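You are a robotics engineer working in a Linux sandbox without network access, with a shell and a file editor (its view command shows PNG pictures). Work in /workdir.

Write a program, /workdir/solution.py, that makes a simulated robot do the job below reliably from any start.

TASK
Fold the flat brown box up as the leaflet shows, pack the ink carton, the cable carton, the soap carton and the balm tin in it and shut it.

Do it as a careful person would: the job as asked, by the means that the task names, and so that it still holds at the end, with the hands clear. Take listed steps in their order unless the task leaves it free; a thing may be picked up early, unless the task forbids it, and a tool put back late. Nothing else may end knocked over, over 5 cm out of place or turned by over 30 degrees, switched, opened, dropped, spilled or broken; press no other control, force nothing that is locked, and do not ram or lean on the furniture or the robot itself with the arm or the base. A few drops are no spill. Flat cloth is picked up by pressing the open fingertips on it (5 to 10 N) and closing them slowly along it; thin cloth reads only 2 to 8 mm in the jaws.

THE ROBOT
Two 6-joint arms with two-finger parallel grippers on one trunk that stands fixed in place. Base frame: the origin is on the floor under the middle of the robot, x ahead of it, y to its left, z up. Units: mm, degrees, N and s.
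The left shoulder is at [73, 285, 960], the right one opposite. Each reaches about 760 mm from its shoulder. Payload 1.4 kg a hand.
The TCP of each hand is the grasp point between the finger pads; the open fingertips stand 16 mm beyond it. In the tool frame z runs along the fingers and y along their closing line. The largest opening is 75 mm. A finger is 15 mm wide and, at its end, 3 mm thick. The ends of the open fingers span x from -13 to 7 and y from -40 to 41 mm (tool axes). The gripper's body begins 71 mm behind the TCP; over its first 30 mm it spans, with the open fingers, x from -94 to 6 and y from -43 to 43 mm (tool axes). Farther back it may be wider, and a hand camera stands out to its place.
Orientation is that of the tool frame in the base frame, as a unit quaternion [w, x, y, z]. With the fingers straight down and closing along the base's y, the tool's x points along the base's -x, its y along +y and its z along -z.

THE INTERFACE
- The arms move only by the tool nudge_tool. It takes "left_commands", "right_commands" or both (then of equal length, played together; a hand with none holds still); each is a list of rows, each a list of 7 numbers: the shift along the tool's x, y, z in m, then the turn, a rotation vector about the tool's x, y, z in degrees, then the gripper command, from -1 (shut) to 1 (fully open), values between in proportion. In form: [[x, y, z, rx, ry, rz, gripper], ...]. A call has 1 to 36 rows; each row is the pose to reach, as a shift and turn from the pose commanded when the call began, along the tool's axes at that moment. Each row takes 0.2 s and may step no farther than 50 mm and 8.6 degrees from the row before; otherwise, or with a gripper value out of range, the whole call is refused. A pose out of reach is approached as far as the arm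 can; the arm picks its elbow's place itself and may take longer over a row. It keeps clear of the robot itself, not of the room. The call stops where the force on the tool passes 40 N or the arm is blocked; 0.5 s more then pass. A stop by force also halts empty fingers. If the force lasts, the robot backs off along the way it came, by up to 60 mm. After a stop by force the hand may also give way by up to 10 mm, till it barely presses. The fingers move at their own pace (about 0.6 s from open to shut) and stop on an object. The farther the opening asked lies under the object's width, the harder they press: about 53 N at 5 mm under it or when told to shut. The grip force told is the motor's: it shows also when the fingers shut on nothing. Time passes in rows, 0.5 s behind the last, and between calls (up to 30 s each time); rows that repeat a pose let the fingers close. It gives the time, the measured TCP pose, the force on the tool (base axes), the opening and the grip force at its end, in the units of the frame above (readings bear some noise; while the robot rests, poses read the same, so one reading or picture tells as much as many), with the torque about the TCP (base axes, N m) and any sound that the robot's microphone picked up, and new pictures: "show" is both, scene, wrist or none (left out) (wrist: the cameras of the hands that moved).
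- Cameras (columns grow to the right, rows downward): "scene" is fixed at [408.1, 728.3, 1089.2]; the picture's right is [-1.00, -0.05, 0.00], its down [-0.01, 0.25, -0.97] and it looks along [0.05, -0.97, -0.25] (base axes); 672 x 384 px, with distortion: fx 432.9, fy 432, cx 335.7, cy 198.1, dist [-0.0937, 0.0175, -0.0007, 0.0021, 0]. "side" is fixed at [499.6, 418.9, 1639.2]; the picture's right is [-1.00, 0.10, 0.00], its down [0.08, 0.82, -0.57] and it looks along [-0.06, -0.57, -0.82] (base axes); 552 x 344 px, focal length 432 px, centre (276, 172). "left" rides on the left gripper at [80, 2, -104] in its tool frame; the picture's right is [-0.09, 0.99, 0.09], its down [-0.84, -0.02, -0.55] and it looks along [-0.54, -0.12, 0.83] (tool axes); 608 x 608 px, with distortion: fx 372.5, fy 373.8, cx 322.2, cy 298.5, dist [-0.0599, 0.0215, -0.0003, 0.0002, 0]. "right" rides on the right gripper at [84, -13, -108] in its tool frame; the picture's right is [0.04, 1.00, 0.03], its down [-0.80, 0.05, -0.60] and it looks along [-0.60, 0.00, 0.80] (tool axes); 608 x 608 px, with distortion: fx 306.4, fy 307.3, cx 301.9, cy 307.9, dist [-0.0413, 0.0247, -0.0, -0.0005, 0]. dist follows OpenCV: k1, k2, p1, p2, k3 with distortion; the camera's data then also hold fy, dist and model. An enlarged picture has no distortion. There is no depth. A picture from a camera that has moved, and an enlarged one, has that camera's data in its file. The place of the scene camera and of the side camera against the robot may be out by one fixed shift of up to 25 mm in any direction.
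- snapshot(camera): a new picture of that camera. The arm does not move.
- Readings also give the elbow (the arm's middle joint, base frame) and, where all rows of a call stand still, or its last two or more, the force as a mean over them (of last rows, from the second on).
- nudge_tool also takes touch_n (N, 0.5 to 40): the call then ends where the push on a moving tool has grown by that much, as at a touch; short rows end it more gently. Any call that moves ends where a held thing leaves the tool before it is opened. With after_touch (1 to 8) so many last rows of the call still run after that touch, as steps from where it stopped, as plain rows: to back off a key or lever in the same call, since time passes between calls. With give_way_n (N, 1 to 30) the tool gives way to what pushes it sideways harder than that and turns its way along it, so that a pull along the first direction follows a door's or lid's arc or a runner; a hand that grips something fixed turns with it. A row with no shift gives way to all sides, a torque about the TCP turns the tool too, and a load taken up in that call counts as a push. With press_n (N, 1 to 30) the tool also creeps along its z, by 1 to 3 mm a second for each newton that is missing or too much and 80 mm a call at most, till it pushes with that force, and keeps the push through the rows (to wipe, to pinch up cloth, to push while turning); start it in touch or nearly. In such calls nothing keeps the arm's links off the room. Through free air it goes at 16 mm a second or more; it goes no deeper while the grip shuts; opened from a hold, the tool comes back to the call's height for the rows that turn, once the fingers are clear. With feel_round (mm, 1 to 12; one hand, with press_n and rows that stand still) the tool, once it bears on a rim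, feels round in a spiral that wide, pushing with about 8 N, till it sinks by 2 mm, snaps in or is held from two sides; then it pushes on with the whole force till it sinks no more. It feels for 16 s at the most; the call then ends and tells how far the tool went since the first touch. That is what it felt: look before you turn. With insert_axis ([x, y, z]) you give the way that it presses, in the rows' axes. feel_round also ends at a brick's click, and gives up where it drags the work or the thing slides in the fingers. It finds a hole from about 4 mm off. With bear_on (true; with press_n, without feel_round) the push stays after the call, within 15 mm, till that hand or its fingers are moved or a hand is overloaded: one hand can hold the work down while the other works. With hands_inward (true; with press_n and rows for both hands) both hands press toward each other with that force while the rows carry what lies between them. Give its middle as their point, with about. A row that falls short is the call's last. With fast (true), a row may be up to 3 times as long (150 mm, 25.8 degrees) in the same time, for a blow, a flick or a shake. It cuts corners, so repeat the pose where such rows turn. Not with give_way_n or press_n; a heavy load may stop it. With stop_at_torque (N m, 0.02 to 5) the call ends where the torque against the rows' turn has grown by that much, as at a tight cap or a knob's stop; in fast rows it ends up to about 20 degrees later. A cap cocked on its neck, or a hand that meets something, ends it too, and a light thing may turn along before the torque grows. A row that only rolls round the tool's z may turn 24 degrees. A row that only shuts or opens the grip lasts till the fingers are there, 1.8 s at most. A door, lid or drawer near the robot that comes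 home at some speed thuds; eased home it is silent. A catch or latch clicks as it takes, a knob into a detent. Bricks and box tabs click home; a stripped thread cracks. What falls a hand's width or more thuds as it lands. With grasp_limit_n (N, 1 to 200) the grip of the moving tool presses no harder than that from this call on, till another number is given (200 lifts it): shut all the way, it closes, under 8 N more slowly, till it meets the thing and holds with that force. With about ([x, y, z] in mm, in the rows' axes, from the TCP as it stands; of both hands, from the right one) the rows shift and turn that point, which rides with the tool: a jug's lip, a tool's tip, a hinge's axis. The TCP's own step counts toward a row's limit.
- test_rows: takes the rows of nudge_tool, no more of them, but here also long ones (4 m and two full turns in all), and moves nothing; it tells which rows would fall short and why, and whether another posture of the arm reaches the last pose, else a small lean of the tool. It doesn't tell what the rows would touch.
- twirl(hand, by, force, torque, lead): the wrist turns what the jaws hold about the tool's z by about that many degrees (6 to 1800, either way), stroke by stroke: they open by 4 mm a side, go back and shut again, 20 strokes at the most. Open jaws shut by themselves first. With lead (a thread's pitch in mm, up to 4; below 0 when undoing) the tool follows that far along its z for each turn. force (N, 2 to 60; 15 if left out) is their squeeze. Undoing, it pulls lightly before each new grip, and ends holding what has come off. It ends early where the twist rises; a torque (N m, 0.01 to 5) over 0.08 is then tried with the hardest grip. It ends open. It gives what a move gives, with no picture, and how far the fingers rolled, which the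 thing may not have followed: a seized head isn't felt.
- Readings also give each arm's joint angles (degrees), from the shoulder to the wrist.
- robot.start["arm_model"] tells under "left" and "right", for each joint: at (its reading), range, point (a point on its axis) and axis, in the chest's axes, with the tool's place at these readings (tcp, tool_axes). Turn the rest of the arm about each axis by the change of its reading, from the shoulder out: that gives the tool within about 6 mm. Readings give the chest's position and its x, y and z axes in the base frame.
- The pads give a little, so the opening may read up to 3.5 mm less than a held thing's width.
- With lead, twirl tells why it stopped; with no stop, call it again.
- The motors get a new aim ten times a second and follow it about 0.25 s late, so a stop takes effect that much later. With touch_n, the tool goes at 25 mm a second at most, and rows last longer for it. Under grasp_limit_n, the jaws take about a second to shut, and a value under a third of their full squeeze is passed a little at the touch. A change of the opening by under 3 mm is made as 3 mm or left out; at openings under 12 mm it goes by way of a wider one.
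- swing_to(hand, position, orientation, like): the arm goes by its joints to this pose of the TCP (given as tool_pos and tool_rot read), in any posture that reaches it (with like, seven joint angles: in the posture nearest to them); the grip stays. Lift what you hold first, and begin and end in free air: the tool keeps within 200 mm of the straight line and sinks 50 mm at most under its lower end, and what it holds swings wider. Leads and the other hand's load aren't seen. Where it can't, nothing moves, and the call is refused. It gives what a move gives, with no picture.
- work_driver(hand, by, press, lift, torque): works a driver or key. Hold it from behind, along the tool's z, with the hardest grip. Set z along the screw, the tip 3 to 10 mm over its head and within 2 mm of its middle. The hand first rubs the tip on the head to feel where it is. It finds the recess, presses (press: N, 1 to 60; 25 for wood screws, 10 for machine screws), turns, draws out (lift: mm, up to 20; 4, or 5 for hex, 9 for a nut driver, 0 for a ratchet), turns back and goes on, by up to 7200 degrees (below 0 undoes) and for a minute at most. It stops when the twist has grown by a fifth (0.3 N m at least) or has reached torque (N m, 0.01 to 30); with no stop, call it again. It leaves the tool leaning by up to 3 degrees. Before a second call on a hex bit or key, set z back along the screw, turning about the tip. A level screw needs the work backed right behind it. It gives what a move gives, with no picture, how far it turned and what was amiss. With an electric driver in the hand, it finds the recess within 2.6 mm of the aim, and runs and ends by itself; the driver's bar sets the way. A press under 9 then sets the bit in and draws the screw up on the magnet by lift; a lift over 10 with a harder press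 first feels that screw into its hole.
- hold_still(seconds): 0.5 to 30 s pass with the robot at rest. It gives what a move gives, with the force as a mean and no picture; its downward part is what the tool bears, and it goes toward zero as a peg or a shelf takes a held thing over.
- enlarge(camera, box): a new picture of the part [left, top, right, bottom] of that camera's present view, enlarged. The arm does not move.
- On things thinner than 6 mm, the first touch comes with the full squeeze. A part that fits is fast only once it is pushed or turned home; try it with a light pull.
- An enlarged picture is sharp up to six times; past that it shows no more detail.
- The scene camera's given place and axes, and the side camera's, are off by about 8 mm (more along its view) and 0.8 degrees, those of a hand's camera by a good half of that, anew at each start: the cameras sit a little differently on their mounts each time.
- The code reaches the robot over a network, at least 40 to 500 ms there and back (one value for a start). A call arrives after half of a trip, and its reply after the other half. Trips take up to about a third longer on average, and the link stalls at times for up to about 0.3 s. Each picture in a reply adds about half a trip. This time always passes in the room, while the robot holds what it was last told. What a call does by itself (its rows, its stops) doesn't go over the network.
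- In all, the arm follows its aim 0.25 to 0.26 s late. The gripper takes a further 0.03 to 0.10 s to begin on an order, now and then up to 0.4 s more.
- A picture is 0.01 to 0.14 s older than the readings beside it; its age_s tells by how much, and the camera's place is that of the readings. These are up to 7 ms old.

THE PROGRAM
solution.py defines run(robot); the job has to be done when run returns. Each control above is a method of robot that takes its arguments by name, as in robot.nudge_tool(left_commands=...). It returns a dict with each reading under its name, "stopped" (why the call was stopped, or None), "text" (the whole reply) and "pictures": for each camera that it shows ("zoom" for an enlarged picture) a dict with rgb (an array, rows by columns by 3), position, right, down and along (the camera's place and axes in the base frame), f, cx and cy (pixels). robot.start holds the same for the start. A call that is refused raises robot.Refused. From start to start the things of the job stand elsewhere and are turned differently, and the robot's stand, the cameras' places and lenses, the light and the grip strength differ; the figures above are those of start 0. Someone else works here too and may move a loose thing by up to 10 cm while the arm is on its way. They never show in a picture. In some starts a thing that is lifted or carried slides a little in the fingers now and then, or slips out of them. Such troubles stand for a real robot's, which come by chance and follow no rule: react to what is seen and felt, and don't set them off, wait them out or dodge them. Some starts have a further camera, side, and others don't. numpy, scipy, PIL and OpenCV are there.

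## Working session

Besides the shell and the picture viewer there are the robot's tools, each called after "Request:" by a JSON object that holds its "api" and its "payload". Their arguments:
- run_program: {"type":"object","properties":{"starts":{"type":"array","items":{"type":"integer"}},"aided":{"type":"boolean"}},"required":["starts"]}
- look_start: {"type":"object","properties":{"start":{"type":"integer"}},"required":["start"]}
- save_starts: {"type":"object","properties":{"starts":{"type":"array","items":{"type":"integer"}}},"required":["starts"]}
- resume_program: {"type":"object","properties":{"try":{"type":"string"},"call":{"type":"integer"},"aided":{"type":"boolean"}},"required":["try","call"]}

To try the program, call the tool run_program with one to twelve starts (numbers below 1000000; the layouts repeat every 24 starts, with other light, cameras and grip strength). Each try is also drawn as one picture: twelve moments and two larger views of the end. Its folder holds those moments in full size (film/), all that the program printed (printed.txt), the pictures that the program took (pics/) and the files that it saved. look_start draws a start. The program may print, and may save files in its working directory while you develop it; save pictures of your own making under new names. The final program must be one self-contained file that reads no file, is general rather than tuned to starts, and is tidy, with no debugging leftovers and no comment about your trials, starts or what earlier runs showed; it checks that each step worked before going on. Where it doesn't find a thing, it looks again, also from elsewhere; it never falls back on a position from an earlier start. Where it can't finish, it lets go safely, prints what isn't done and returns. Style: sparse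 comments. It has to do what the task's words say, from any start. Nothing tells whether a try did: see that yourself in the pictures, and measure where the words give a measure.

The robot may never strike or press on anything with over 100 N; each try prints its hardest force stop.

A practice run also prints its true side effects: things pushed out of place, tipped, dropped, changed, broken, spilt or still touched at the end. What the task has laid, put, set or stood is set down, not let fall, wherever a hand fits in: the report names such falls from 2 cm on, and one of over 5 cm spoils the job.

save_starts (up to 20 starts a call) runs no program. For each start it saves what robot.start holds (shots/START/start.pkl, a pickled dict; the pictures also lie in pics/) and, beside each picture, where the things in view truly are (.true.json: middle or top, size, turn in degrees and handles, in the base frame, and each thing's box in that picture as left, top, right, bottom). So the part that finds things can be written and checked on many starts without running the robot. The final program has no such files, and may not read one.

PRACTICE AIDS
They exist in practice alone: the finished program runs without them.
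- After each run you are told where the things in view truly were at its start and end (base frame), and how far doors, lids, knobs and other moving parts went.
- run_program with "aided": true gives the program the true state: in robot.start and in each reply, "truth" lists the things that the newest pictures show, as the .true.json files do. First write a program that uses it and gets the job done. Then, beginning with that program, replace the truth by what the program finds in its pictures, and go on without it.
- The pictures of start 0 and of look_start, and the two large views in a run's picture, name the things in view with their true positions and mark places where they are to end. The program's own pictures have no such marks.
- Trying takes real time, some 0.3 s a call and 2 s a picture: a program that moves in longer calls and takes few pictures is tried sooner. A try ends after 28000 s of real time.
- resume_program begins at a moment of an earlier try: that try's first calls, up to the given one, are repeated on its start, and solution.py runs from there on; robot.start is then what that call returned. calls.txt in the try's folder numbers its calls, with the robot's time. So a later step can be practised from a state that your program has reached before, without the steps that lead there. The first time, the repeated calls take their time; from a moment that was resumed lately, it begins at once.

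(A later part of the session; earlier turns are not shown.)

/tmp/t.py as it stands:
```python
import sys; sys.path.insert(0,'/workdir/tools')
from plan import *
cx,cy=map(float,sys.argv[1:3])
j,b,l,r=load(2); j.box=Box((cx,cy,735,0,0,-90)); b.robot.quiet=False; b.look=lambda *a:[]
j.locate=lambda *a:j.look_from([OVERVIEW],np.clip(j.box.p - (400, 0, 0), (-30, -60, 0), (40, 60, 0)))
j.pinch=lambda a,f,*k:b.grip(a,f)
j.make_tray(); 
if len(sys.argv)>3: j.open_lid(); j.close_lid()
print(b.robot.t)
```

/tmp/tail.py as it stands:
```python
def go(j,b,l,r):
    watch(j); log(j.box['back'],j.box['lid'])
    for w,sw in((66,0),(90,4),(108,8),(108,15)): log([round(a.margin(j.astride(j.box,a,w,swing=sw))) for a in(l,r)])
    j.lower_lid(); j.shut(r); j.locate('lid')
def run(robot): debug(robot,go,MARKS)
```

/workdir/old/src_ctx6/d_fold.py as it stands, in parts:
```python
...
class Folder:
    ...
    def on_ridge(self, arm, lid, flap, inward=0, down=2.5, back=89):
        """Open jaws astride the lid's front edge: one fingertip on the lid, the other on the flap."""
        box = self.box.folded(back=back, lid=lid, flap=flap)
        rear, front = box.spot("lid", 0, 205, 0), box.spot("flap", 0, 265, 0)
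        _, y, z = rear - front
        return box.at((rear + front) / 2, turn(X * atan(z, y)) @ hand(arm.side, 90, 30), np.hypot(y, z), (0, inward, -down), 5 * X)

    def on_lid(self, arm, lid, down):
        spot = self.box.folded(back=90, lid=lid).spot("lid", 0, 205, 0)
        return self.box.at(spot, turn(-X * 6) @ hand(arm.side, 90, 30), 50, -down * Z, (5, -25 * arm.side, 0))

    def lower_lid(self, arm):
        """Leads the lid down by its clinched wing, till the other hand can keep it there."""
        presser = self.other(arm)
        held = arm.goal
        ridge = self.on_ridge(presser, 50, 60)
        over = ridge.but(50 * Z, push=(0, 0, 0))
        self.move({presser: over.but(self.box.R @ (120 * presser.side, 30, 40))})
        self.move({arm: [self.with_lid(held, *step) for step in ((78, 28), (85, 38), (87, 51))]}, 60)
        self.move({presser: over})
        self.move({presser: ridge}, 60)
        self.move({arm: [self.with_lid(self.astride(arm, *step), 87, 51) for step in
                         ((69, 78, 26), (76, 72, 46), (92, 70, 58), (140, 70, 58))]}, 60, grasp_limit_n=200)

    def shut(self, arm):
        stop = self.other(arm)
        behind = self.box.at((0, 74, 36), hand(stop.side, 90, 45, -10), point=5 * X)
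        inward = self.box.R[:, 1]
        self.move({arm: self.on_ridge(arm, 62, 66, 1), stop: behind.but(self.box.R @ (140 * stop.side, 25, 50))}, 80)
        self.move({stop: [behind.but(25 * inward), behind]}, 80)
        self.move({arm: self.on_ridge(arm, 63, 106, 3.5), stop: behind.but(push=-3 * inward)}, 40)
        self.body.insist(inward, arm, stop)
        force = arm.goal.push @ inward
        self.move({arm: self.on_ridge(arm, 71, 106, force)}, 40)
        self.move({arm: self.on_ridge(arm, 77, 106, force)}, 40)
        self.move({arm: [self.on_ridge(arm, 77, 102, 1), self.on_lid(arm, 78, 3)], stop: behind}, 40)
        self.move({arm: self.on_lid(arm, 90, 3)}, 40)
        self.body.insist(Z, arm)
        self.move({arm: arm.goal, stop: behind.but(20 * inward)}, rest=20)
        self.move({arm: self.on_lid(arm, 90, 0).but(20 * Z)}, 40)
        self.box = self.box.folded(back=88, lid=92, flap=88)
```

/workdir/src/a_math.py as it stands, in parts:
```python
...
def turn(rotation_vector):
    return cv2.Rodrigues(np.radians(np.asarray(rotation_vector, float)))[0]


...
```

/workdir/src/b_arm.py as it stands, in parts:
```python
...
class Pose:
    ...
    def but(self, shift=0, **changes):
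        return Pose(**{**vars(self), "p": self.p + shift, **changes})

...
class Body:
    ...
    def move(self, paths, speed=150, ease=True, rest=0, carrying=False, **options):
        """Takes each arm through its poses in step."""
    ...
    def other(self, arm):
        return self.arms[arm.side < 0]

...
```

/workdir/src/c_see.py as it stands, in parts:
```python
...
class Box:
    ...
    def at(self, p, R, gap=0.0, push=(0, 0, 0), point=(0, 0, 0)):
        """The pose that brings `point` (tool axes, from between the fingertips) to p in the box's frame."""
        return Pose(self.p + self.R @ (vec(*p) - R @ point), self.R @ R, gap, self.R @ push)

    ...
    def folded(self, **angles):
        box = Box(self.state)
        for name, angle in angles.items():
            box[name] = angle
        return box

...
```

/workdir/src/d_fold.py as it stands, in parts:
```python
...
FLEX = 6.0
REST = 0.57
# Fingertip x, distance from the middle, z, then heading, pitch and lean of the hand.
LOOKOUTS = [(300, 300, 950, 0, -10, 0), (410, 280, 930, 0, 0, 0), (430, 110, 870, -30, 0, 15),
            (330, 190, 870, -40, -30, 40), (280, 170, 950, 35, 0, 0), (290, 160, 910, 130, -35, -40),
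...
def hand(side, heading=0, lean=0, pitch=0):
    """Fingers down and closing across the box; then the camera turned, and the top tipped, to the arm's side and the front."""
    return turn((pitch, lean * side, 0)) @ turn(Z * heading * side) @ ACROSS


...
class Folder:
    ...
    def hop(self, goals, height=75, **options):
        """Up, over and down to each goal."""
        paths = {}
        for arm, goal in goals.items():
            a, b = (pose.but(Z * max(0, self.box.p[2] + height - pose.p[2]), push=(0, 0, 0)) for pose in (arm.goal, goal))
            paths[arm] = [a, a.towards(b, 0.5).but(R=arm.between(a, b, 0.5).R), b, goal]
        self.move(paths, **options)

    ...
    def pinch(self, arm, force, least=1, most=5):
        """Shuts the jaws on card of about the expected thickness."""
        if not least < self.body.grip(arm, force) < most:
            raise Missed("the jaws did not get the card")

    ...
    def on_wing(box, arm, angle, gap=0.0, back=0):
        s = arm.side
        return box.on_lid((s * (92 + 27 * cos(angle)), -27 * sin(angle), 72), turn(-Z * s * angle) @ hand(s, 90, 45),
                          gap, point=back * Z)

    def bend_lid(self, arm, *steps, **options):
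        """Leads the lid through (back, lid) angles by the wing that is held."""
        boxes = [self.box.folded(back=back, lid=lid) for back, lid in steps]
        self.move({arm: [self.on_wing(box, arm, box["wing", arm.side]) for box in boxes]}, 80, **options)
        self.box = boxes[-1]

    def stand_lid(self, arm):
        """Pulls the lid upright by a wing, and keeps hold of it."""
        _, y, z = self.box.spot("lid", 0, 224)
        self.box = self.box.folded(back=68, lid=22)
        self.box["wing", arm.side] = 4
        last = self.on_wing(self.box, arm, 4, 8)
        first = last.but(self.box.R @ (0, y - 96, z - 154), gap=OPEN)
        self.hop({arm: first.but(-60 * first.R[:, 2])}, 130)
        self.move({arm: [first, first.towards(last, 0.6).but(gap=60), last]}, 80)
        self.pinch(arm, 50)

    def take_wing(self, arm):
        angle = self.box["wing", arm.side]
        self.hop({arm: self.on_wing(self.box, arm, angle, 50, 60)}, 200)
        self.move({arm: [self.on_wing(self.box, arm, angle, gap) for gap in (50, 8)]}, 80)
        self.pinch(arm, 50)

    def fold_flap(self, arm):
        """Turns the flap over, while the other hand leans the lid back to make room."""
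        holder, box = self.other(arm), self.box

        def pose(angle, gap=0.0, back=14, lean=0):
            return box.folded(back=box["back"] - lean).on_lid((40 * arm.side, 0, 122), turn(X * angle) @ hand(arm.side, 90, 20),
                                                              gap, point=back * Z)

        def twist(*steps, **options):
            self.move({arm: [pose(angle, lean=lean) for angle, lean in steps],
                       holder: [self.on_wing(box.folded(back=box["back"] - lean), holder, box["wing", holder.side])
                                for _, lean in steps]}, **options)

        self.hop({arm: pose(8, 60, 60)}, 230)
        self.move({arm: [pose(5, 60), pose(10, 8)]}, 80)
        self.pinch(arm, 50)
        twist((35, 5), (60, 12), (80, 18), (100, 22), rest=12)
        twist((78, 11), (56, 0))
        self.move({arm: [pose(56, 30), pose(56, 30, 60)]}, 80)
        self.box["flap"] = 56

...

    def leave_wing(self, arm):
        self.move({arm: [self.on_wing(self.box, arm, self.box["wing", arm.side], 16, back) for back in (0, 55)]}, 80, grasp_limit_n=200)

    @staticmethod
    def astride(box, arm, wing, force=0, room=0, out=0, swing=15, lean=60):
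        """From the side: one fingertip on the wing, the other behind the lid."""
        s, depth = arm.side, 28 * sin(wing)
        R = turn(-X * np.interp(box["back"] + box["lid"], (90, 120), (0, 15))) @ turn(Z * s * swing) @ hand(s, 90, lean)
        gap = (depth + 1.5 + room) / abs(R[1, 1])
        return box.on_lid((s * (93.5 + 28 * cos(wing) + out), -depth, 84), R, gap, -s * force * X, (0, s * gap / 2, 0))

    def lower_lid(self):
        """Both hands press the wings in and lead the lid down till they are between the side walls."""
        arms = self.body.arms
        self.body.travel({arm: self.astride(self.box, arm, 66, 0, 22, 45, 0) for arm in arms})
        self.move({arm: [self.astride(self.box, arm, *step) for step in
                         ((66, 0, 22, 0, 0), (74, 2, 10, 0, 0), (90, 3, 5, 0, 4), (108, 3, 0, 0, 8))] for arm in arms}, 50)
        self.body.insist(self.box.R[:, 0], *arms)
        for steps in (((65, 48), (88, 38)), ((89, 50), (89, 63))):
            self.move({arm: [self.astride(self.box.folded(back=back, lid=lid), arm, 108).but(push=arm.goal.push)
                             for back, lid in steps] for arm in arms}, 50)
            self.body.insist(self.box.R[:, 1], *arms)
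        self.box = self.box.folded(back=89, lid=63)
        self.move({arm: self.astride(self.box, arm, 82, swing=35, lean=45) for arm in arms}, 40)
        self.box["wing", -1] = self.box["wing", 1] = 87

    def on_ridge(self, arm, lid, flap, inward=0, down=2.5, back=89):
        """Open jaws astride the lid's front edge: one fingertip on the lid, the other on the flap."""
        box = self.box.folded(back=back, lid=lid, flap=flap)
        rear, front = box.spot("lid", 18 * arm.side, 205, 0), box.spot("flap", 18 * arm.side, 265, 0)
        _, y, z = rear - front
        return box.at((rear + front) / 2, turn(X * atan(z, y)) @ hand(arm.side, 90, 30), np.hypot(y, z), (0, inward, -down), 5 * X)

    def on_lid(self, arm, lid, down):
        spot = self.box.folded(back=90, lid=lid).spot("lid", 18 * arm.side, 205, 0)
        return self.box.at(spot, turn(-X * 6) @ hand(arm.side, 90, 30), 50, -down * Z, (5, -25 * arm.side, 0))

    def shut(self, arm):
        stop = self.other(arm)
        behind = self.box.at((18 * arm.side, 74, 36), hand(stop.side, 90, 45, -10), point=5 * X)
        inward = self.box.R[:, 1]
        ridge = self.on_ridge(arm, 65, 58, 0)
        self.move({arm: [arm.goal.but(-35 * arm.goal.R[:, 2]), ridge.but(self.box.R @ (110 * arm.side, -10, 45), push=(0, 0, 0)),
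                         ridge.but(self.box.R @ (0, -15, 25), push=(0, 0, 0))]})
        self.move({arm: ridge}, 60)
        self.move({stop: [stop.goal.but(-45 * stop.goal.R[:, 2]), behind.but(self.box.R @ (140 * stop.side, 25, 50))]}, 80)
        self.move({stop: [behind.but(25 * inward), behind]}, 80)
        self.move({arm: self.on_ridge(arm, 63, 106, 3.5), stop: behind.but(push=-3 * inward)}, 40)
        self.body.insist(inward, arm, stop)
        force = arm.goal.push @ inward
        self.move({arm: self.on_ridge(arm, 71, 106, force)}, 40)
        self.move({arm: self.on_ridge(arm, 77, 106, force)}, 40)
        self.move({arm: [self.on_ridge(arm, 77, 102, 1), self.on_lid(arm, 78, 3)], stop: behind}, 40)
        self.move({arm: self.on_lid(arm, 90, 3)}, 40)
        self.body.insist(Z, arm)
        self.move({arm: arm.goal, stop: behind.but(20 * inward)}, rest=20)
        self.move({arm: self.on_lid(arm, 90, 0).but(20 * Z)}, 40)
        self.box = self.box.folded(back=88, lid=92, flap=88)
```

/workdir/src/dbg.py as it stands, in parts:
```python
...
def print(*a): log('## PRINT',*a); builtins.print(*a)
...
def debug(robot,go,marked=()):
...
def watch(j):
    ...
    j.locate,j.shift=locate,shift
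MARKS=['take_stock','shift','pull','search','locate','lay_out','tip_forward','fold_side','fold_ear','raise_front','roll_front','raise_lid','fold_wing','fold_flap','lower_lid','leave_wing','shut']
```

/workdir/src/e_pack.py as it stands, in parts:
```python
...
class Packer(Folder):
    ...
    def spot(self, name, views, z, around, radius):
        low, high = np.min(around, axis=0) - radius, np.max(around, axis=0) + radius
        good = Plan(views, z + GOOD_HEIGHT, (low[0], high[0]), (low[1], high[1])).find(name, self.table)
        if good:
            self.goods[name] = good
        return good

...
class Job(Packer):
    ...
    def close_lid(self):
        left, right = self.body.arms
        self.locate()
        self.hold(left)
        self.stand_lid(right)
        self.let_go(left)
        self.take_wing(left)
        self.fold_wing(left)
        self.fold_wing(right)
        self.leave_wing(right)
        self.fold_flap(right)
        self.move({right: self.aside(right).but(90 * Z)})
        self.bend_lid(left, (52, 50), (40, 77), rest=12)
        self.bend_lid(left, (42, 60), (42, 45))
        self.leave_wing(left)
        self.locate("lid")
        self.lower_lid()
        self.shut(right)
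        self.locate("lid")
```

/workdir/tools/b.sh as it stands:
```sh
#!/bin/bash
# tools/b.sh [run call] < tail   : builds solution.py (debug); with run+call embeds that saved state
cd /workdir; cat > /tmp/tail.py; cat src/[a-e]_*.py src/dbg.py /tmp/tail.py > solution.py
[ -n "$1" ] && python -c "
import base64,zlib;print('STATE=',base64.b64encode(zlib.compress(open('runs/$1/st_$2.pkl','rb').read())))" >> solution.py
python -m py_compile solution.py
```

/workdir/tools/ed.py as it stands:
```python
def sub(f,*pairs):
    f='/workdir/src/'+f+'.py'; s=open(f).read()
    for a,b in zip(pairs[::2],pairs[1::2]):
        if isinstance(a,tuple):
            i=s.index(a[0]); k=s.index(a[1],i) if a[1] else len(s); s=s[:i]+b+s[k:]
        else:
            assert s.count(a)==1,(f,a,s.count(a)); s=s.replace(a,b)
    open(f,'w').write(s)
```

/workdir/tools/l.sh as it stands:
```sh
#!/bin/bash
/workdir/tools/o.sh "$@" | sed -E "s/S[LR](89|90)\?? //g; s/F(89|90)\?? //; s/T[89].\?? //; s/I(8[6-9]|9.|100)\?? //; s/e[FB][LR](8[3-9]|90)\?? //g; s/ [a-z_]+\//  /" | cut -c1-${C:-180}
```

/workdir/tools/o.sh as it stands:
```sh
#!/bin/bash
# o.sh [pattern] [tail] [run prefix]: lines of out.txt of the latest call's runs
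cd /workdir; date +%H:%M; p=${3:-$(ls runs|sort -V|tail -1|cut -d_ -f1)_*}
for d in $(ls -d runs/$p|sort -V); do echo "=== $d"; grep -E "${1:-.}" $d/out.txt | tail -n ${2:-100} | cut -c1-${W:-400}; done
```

```bash
cd /workdir && tools/l.sh | grep -v travel
```

```text
12:49
===  054_start5
36.30934958925643 45.770483106178844
[29, 27]
[29, 26]
[26, 26]
[9, 17]
342 lower_lid L -78,106,121 d 5,0,5 f -1,0,1 g28 R 79,108,118 d -3,1,2 f 0,0,1 g27 | 349,14,746,-90,0 B50 L50 fl55 wL66 wR66
343  insist L -78,105,121 d 5,-1,5 f 0,1,-1 g28 R 80,105,116 d -3,-1,0 f 1,0,1 g27 | 349,14,746,-90,0 B51 L50 fl55 wL66 wR66
344  insist L -79,103,117 d 4,-3,0 f -2,1,0 g28 R 80,105,116 d -3,-2,0 f 2,0,1 g27 | 349,14,746,-90,0 B52 L50 fl55 wL66 wR66
345  insist L -80,103,116 d 3,-4,-1 f -1,0,0 g28 R 80,104,116 d -3,-2,0 f 1,0,0 g27 | 349,14,746,-90,0 B51 L50 fl55 wL66 wR66
346  insist L -82,103,114 d 1,-3,-2 f -2,1,1 g28 R 81,104,116 d -2,-2,0 f 1,0,0 g27 | 349,14,746,-90,0 B51 L50 fl55 wL66 wR66
347  insist L -82,102,114 d 0,-4,-3 f -2,0,0 g28 R 82,104,115 d -1,-2,-2 f 1,0,0 g27 | 349,14,746,-90,0 B51 L50 fl55 wL66 wR66
348 lower_lid L -84,13,107 d -3,2,-2 f -1,-1,1 g31 R 84,11,107 d 3,0,-3 f 0,0,1 g30 | 328,21,746,-85,0 B67 L74 fl54 wL52 wR53
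349  insist L -83,13,107 d -2,2,-2 f -3,-1,3 g31 R 84,12,107 d 3,1,-2 f 2,0,2 g30 | 328,21,746,-85,0 B67 L74 fl54 wL52 wR53
350  insist L -83,13,107 d -2,2,-2 f -3,-2,2 g31 R 84,12,107 d 3,1,-2 f 2,-1,2 g30 | 328,21,746,-85,0 B67 L74 fl54 wL52 wR53
351  insist L -83,13,107 d -2,1,-2 f -3,-2,3 g31 R 84,12,107 d 3,1,-2 f 1,-1,1 g30 | 328,21,746,-85,0 B67 L74 fl54 wL52 wR53
352 lower_lid L -79,-14,79 d 2,-5,1 f 1,2,-4 g31 R 80,-5,83 d -1,5,5 f -7,4,-8 g30 | 322,22,746,-84,0 SR88 L99 fl43
353  insist L -81,-9,79 d 0,0,1 f -3,-1,0 g31 R 79,-5,83 d -2,4,5 f -2,0,-4 g30 | 322,23,746,-84,0 L99 fl43
354  insist L -83,-6,79 d -2,3,1 f -3,-2,2 g31 R 79,-6,83 d -2,4,5 f 4,-4,1 g30 | 322,23,746,-84,0 B69 L98
355  insist L -82,-6,79 d -1,3,1 f -7,-5,5 g31 R 78,-5,83 d -3,4,4 f 6,-6,2 g30 | 322,23,746,-84,0 B69 L99
356  insist L -82,-7,79 d -1,2,1 f -8,-6,6 g31 R 78,-6,83 d -3,3,5 f 5,-6,1 g30 | 322,23,746,-84,0 B69 L98
357  insist L -82,-7,79 d -1,2,1 f -5,-4,3 g31 R 78,-6,82 d -3,3,4 f 7,-8,3 g30 | 322,23,746,-84,0 B69 L98
358 lower_lid L -84,-7,81 d 3,3,4 f 1,2,-4 g37 R 83,-6,82 d -4,4,5 f -2,2,-5 g36 | 318,25,746,-86,0 L95 fl43 wL12 wR12
## 358 871s lower_lid() | 318,25,746,-86,0 B69? L95 fl43 wL12 wR12
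359 shut R 14,-53,120 d 1,0,0 f 2,0,4 g54 | 318,25,746,-86,0 B69 L95 fl43 wL13 wR13
360 shut R 18,-41,91 d 4,-3,-4 f 1,0,3 g54 | 318,25,746,-86,0 L95 fl43 wL13 wR13
361 shut L -118,98,89 d 0,-1,-1 f -1,0,3 g0 | 318,26,746,-86,0 L89 fl48 wR19
362 shut L 21,74,40 d 0,0,0 f -1,0,1 g0 | 318,26,746,-86,0 B66 L89 fl49 wR19
363 shut L 21,72,40 d 0,-2,0 f -1,-2,2 g0 R 18,-28,90 d 5,1,-2 f 0,3,-1 g41 | 318,25,746,-86,0 B56 L96 fl83 wR19
364  insist L 22,73,42 d 0,-1,3 f 0,-2,0 g0 R 18,-28,90 d 4,2,-2 f 1,1,1 g41 | 318,25,746,-86,0 B56 L97 fl83 wR19
365  insist L 22,73,41 d 0,-1,1 f -1,-2,1 g0 R 18,-28,90 d 4,2,-2 f 1,1,1 g41 | 318,25,746,-86,0 B56 L97 fl83 wR19
366  insist L 22,73,41 d 0,-1,2 f 0,-1,0 g0 R 18,-28,90 d 4,1,-2 f 2,0,4 g41 | 318,25,746,-86,0 B56 L97 fl82 wR19
367 shut R 18,-35,76 d 5,-1,-2 f -1,4,-5 g41 | 318,25,746,-86,0 B57 L103 fl83 wR15
368 shut R 18,-35,66 d 4,1,-2 f 0,1,-1 g39 | 318,25,746,-86,0 B57 L106 fl95 wR2
369 shut L 22,74,40 d 0,0,1 f 0,0,0 g0 R 14,-37,76 d 0,7,-1 f 0,-1,0 g49 | 319,26,746,-86,0 B57 L104 fl55 wR7
370 shut R 16,-43,65 d 2,3,6 f -5,-1,-14 g51 | 319,26,746,-86,0 B58 L106 fl54 wR-8
371  insist R 16,-43,63 d 2,3,5 f -4,-1,-16 g50 | 319,26,746,-86,0 B58 L107 fl55 wR-15
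372  insist R 17,-44,62 d 3,3,4 f -4,-1,-18 g50 | 319,26,746,-86,0 eBR91 B59 L108 fl57 wR-24
373  insist R 18,-44,60 d 4,2,2 f -3,-1,-17 g50 | 319,26,746,-86,0 eBR98 B60 L108 fl58 wR-26
374 shut L 22,93,39 d 0,-1,-1 f -1,0,2 g0 R 17,-45,60 d 4,1,1 f -2,0,-15 g50 | 319,26,746,-86,0 eBR112 B61 L107 fl60 wR-26
375 shut R 14,-44,77 d 1,2,-1 f 1,0,2 g51 | 319,26,746,-86,0 B61 L102 fl55 wR-7
## 375 909s shut(right) | 319,26,746,-86,0 B61 L102 fl55 wL13? wR-7
376  rise L 22,93,156 d 0,-1,1 f 1,0,0 g0 R 14,-45,154 d 1,1,-1 f 0,0,1 g51 | 319,26,746,-86,0 B47 L73 fl55 wR-7
## EXC <run_path>.Failed: the box was not found again [('go', 1739), ('locate', 1726), ('w', 1698), ('locate', 983)]
## 385 925s end | 319,26,746,-85,0 B42 L66 fl55 wL-7 wR-7
```

```bash
cd /workdir && ls runs/054_start5/film; sed -n '340,348p' runs/054_start5/calls.txt; head -8 runs/054_start5/calls.txt; python -c "
from PIL import Image; import glob
print(Image.open(sorted(glob.glob('runs/054_start5/film/*'))[1]).size)"
```

```text
00_746s.png
01_746s.png
02_788s.png
03_788s.png
04_830s.png
05_830s.png
06_875s.png
07_875s.png
08_922s.png
09_922s.png
10_926s.png
11_926s.png
340 839.5 s snapshot
341 845.0 s nudge_tool
342 848.3 s nudge_tool
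343 849.6 s nudge_tool
344 850.8 s nudge_tool
345 852.0 s nudge_tool
346 852.9 s nudge_tool
347 853.9 s nudge_tool
348 857.2 s nudge_tool
1 2.9 s nudge_tool
2 3.1 s snapshot
3 3.5 s snapshot
4 5.6 s nudge_tool
5 5.8 s snapshot
6 6.2 s snapshot
7 8.8 s nudge_tool
8 9.1 s snapshot
(640, 400)
```

```bash
cd /workdir
cat > /tmp/p.py <<'E'
import sys; sys.path.insert(0,'/workdir/tools')
from ed import sub
sub('d_fold',
('    def bend_lid(','    def stand_lid('),'',
('    def fold_flap(','    def on_ridge('),
'''    def leave_wing(self, arm):
        self.move({arm: [self.on_wing(self.box, arm, self.box["wing", arm.side], 24, back) for back in (0, 55)]}, 80)

    @staticmethod
    def astride(box, arm, x, y, gap, force=0):
        """Jaws round the lid, from its side."""
        return box.on_lid((x * arm.side, y, 67), hand(arm.side, 90, 68), gap, -X * force * arm.side)

    def fold_wing(self, arm, gap):
        """Turns the gripped wing in, then slides the jaws over wing and lid and closes them to `gap`."""
        box, holder = self.box, self.other(arm)
        self.move({arm: [self.on_wing(box, arm, a) for a in np.linspace(box["wing", arm.side], 112, 12)]}, rest=12)
        self.move({arm: [self.on_wing(box, arm, a) for a in np.linspace(112, 62, 5)]})
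        box["wing", arm.side] = 62
        self.leave_wing(arm)
        self.move({arm: [self.on_wing(box, arm, 25, 40, 75), self.astride(box, arm, 135, -5, 44)]})
        path = [self.astride(box, arm, *step) for step in ((108, -5, 44), (85, -5, 44, 4.5), (64, -5, 36, 3), (64, -4, 15))]
        self.move({arm: path, holder: [holder.goal.but(push=-pose.push) for pose in path]}, 50)
        self.move({arm: self.astride(box, arm, 64, -3, gap)}, ease=False, rest=15)
        box["wing", arm.side] = 93

    def fold_flap(self, arm):
        """Turns the flap over, while the other hand leans the lid back to make room."""
        holder, box = self.other(arm), self.box

        def pose(angle, gap=0.0, back=14, lean=0):
            return box.folded(back=box["back"] - lean).on_lid((40 * arm.side, 0, 122), turn(X * angle) @ hand(arm.side, 90, 20),
                                                              gap, point=back * Z)

        def twist(*steps, **options):
            self.move({arm: [pose(angle, lean=lean) for angle, lean in steps],
                       holder: [self.astride(box.folded(back=box["back"] - lean), holder, 64, -3, HEM) for _, lean in steps]},
                      **options)

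        self.hop({arm: pose(8, 60, 60)}, 230)
        self.move({arm: [pose(5, 60), pose(10, 8)]}, 80)
        self.pinch(arm, 50)
        twist((35, 5), (60, 12), (80, 18), (102, 23), rest=12)
        twist((78, 11), (56, 0))
        self.move({arm: [pose(56, 30), pose(56, 30, 60)]}, 80)
        self.box["flap"] = 56

''',
'''    def shut(''','''    def lower_lid(self, arm):
        """Leads the lid down by its clinched wing, till the other hand can keep it there."""
        presser = self.other(arm)
        ridge = self.on_ridge(presser, 52, 58)
        over = ridge.but(50 * Z, push=(0, 0, 0))
        self.move({presser: over.but(self.box.R @ (120 * presser.side, 30, 40))})
        for back, lid in ((78, 28), (85, 38), (87, 53)):
            self.box = self.box.folded(back=back, lid=lid)
            self.move({arm: self.astride(self.box, arm, 64, -3, HEM)}, 60, ease=lid > 50)
        self.move({presser: over})
        self.move({presser: ridge}, 60)
        self.move({arm: [self.astride(self.box, arm, *step) for step in
                         ((64, -8, 26), (76, -14, 46), (92, -16, 58), (140, -16, 58))]}, 60, grasp_limit_n=200)

    def shut(''',
('        ridge = self.on_ridge(arm, 65, 58, 0)','        self.move({stop: [behind.but(25'),
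'''        self.move({arm: self.on_ridge(arm, 62, 66, 1), stop: behind.but(self.box.R @ (140 * stop.side, 25, 50))}, 80)
''',
'box.spot("lid", 18 * arm.side, 205, 0), box.spot("flap", 18 * arm.side, 265, 0)','box.spot("lid", 0, 205, 0), box.spot("flap", 0, 265, 0)',
'lid=lid).spot("lid", 18 * arm.side, 205, 0)','lid=lid).spot("lid", 0, 205, 0)','self.box.at((18 * arm.side, 74, 36)','self.box.at((0, 74, 36)',
'REST = 0.57\n','REST = 0.57\nHEM = 12\n')
sub('e_pack',('        self.fold_wing(left)','        self.shut(right)'),
'''        self.fold_wing(right, 0)
        self.move({right: [self.astride(self.box, right, x, y, 75) for x, y in ((64, -10), (92, -15), (150, -15))]}, 80)
        self.take_wing(right)
        self.fold_wing(left, HEM)
        self.leave_wing(right)
        self.fold_flap(right)
        self.lower_lid(left)
''')
sub('dbg',"'leave_wing',","")
E
python /tmp/p.py; tools/b.sh < tools/full.txt; python /tmp/t.py 400 0 1 2>&1 | grep -v look_from | awk '$1>=136 || !($1+0)' | cut -c1-150
tools/b.sh 053_start5 312 <<'E'
def go(j,b,l,r):
    watch(j); j.close_lid()
def run(robot): debug(robot,go,MARKS)
E
```

```text
136 close_lid/fold_wing r:40plat  Lf:wL=0 Rf:wR=0 Rf:fl=4
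137 close_lid/fold_wing r:40plat  Lf:wL=0 Rf:fl=6
138 fold_wing/leave_wing r:36plat  Lf:wL=0
139 close_lid/fold_wing r:20J5  Lf:wL=0
140 close_lid/fold_wing r:20J5 l:41J3  Lf:wL=0 Rf:wR=0 Rf:L=2 Rf:fl=2
141 close_lid/fold_wing r:23J5  Lf:wL=0 Rf:L=0 Rf:fl=0 Rf:wR=0
142 close_lid r:20J5  Lf:wL=0 Rf:L=5 Rf:fl=5 Rf:wR=0
143 take_wing/hop r:20J5  Lf:wL=0
144 close_lid/take_wing r:48plat  Lf:wL=0 Rf:wR=2
145 <lambda>/grip r:49plat  Lf:wL=0 Rf:wR=0
146 close_lid/fold_wing l:40plat gap 0 j5-j5 Lf:wL=0 Rf:wR=0 Lf:fl=4
147 close_lid/fold_wing l:40plat gap 8 j5-j5 Lf:fl=6 Rf:wR=0
148 fold_wing/leave_wing l:36plat  Rf:wR=0
149 close_lid/fold_wing l:20J5  Rf:wR=0
150 close_lid/fold_wing l:20J5 r:49plat  Rf:wR=0 Lf:wL=0 Lf:L=2 Lf:fl=2
151 close_lid/fold_wing l:23J5  Lf:L=1 Lf:fl=1 Lf:wL=0 Rf:wR=0
152 close_lid/leave_wing r:48plat  Lf:L=1 Lf:fl=1 Lf:wL=0
153 fold_flap/hop r:26J4  Lf:L=1 Lf:fl=1 Lf:wL=0
154 close_lid/fold_flap r:27J3  Lf:L=1 Lf:fl=1 Lf:wL=0 Rf:fl=0
155 <lambda>/grip r:31J3  Lf:L=1 Lf:fl=1 Lf:wL=0 Rf:fl=0
156 fold_flap/twist r:16J4 l:18J5  Lf:L=0 Lf:fl=0 Lf:wL=0 Rf:fl=0 Rf:L=0 Rb:wR=6
157 fold_flap/twist r:29J4 l:19J5  Rf:L=0 Rf:fl=0 Lf:L=0 Lf:fl=0 Lf:wL=0
158 close_lid/fold_flap r:34plat  Lf:L=1 Lf:fl=1 Lf:wL=0 Rf:fl=4
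159 close_lid/lower_lid r:14J4  Lf:L=1 Lf:fl=0 Lf:wL=0
160 close_lid/lower_lid l:24J5  Lf:L=0 Lf:fl=0 Lf:wL=0
161 close_lid/lower_lid l:24plat  Lf:L=0 Lf:fl=0 Lf:wL=0
162 close_lid/lower_lid l:5J4  Lf:L=0 Lf:fl=0 Lf:wL=0
163 close_lid/lower_lid r:18J4  Lf:L=1 Lf:fl=0 Lf:wL=0
164 close_lid/lower_lid r:34J3  Lf:L=1 Lf:fl=0 Lf:wL=0 Rf:L=0 Rf:fl=0
165 close_lid/lower_lid l:1J4  Lf:L=5 Lf:fl=4 Lf:wL=0 Rf:L=0 Rf:fl=0 Lf:SL=5
166 close_lid/shut r:38J3 l:15plat  Rf:L=0 Rf:fl=0
167 close_lid/shut l:30J3 gap 34 body-fB Rf:L=0 Rf:fl=0 Lf:B=0 Lf:L=0
168 close_lid/shut r:47J3 l:34J3 gap 37 body-fB Lf:B=0 Lf:L=0 Rf:L=0 Rf:fl=0
169 close_lid/shut r:42plat  Lf:B=0 Lf:L=0 Rf:L=0 Rf:fl=0
170 close_lid/shut r:37plat  Lf:B=0 Lf:L=0 Rf:L=0 Rf:fl=0 Rf:T=5 Rf:I=5 Rb:fl=4
171 close_lid/shut r:38plat l:34J3 gap 36 body-body Lf:B=0 Lf:L=0 Rf:T=4 Rf:I=4 Rf:L=0 Rf:fl=0 Rb:fl=4 Rb:L=7
172 close_lid/shut r:46J3 gap 35 body-j5 Lf:B=0 Lf:L=0 Rf:L=0 Rb:L=0 Rf:fl=0 Rb:fl=0 Rc:L=1 Rc:fl=3 Rc:wR=4 Rf:F=7 Rf:T=7
173 close_lid/shut r:47J3 l:31J3 gap 39 body-j5 Lf:B=7 Lf:L=7 Rf:F=7 Rf:T=7 Rf:L=0 Rb:L=0 Rc:L=1 Rf:fl=0 Rb:fl=0 Rc:fl=3 Rc:wR=4
174 close_lid/shut r:46J3  Rf:L=0 Rb:L=0 Rc:L=6 Rf:fl=0 Rb:fl=0
577.9999999999997
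```

```bash
cd /workdir && wc -l src/*.py && ls tools && cat tools/b.sh tools/full.txt tools/l.sh
```

```text
    70 src/a_math.py
   265 src/b_arm.py
    75 src/base0.py
   361 src/c_see.py
   184 src/c_table.py
     1 src/cal.py
   450 src/d_fold.py
   105 src/dbg.py
    49 src/dbg0.py
    21 src/e1.py
    16 src/e2.py
    30 src/e3.py
    31 src/e4.py
    18 src/e5.py
    20 src/e6.py
    24 src/e7.py
     7 src/e8.py
    21 src/e9.py
   291 src/e_pack.py
    38 src/kin0.py
  2077 total
b.sh
dry.py
ed.py
fit0.py
full.txt
goods.py
k.py
l.sh
lg.py
mk.sh
mont.py
o.sh
pins.py
plan.py
rp.py
top.py
vis.py
#!/bin/bash
# tools/b.sh [run call] < tail   : builds solution.py (debug); with run+call embeds that saved state
cd /workdir; cat > /tmp/tail.py; cat src/[a-e]_*.py src/dbg.py /tmp/tail.py > solution.py
[ -n "$1" ] && python -c "
import base64,zlib;print('STATE=',base64.b64encode(zlib.compress(open('runs/$1/st_$2.pkl','rb').read())))" >> solution.py
python -m py_compile solution.py
def go(j,b,l,r):
    watch(j); j.take_stock(); j.lay_out(); j.make_tray(); j.open_lid(); j.pack(); j.close_lid()
def run(robot): debug(robot,go,MARKS)
#!/bin/bash
/workdir/tools/o.sh "$@" | sed -E "s/S[LR](89|90)\?? //g; s/F(89|90)\?? //; s/T[89].\?? //; s/I(8[6-9]|9.|100)\?? //; s/e[FB][LR](8[3-9]|90)\?? //g; s/ [a-z_]+\//  /" | cut -c1-${C:-180}
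```

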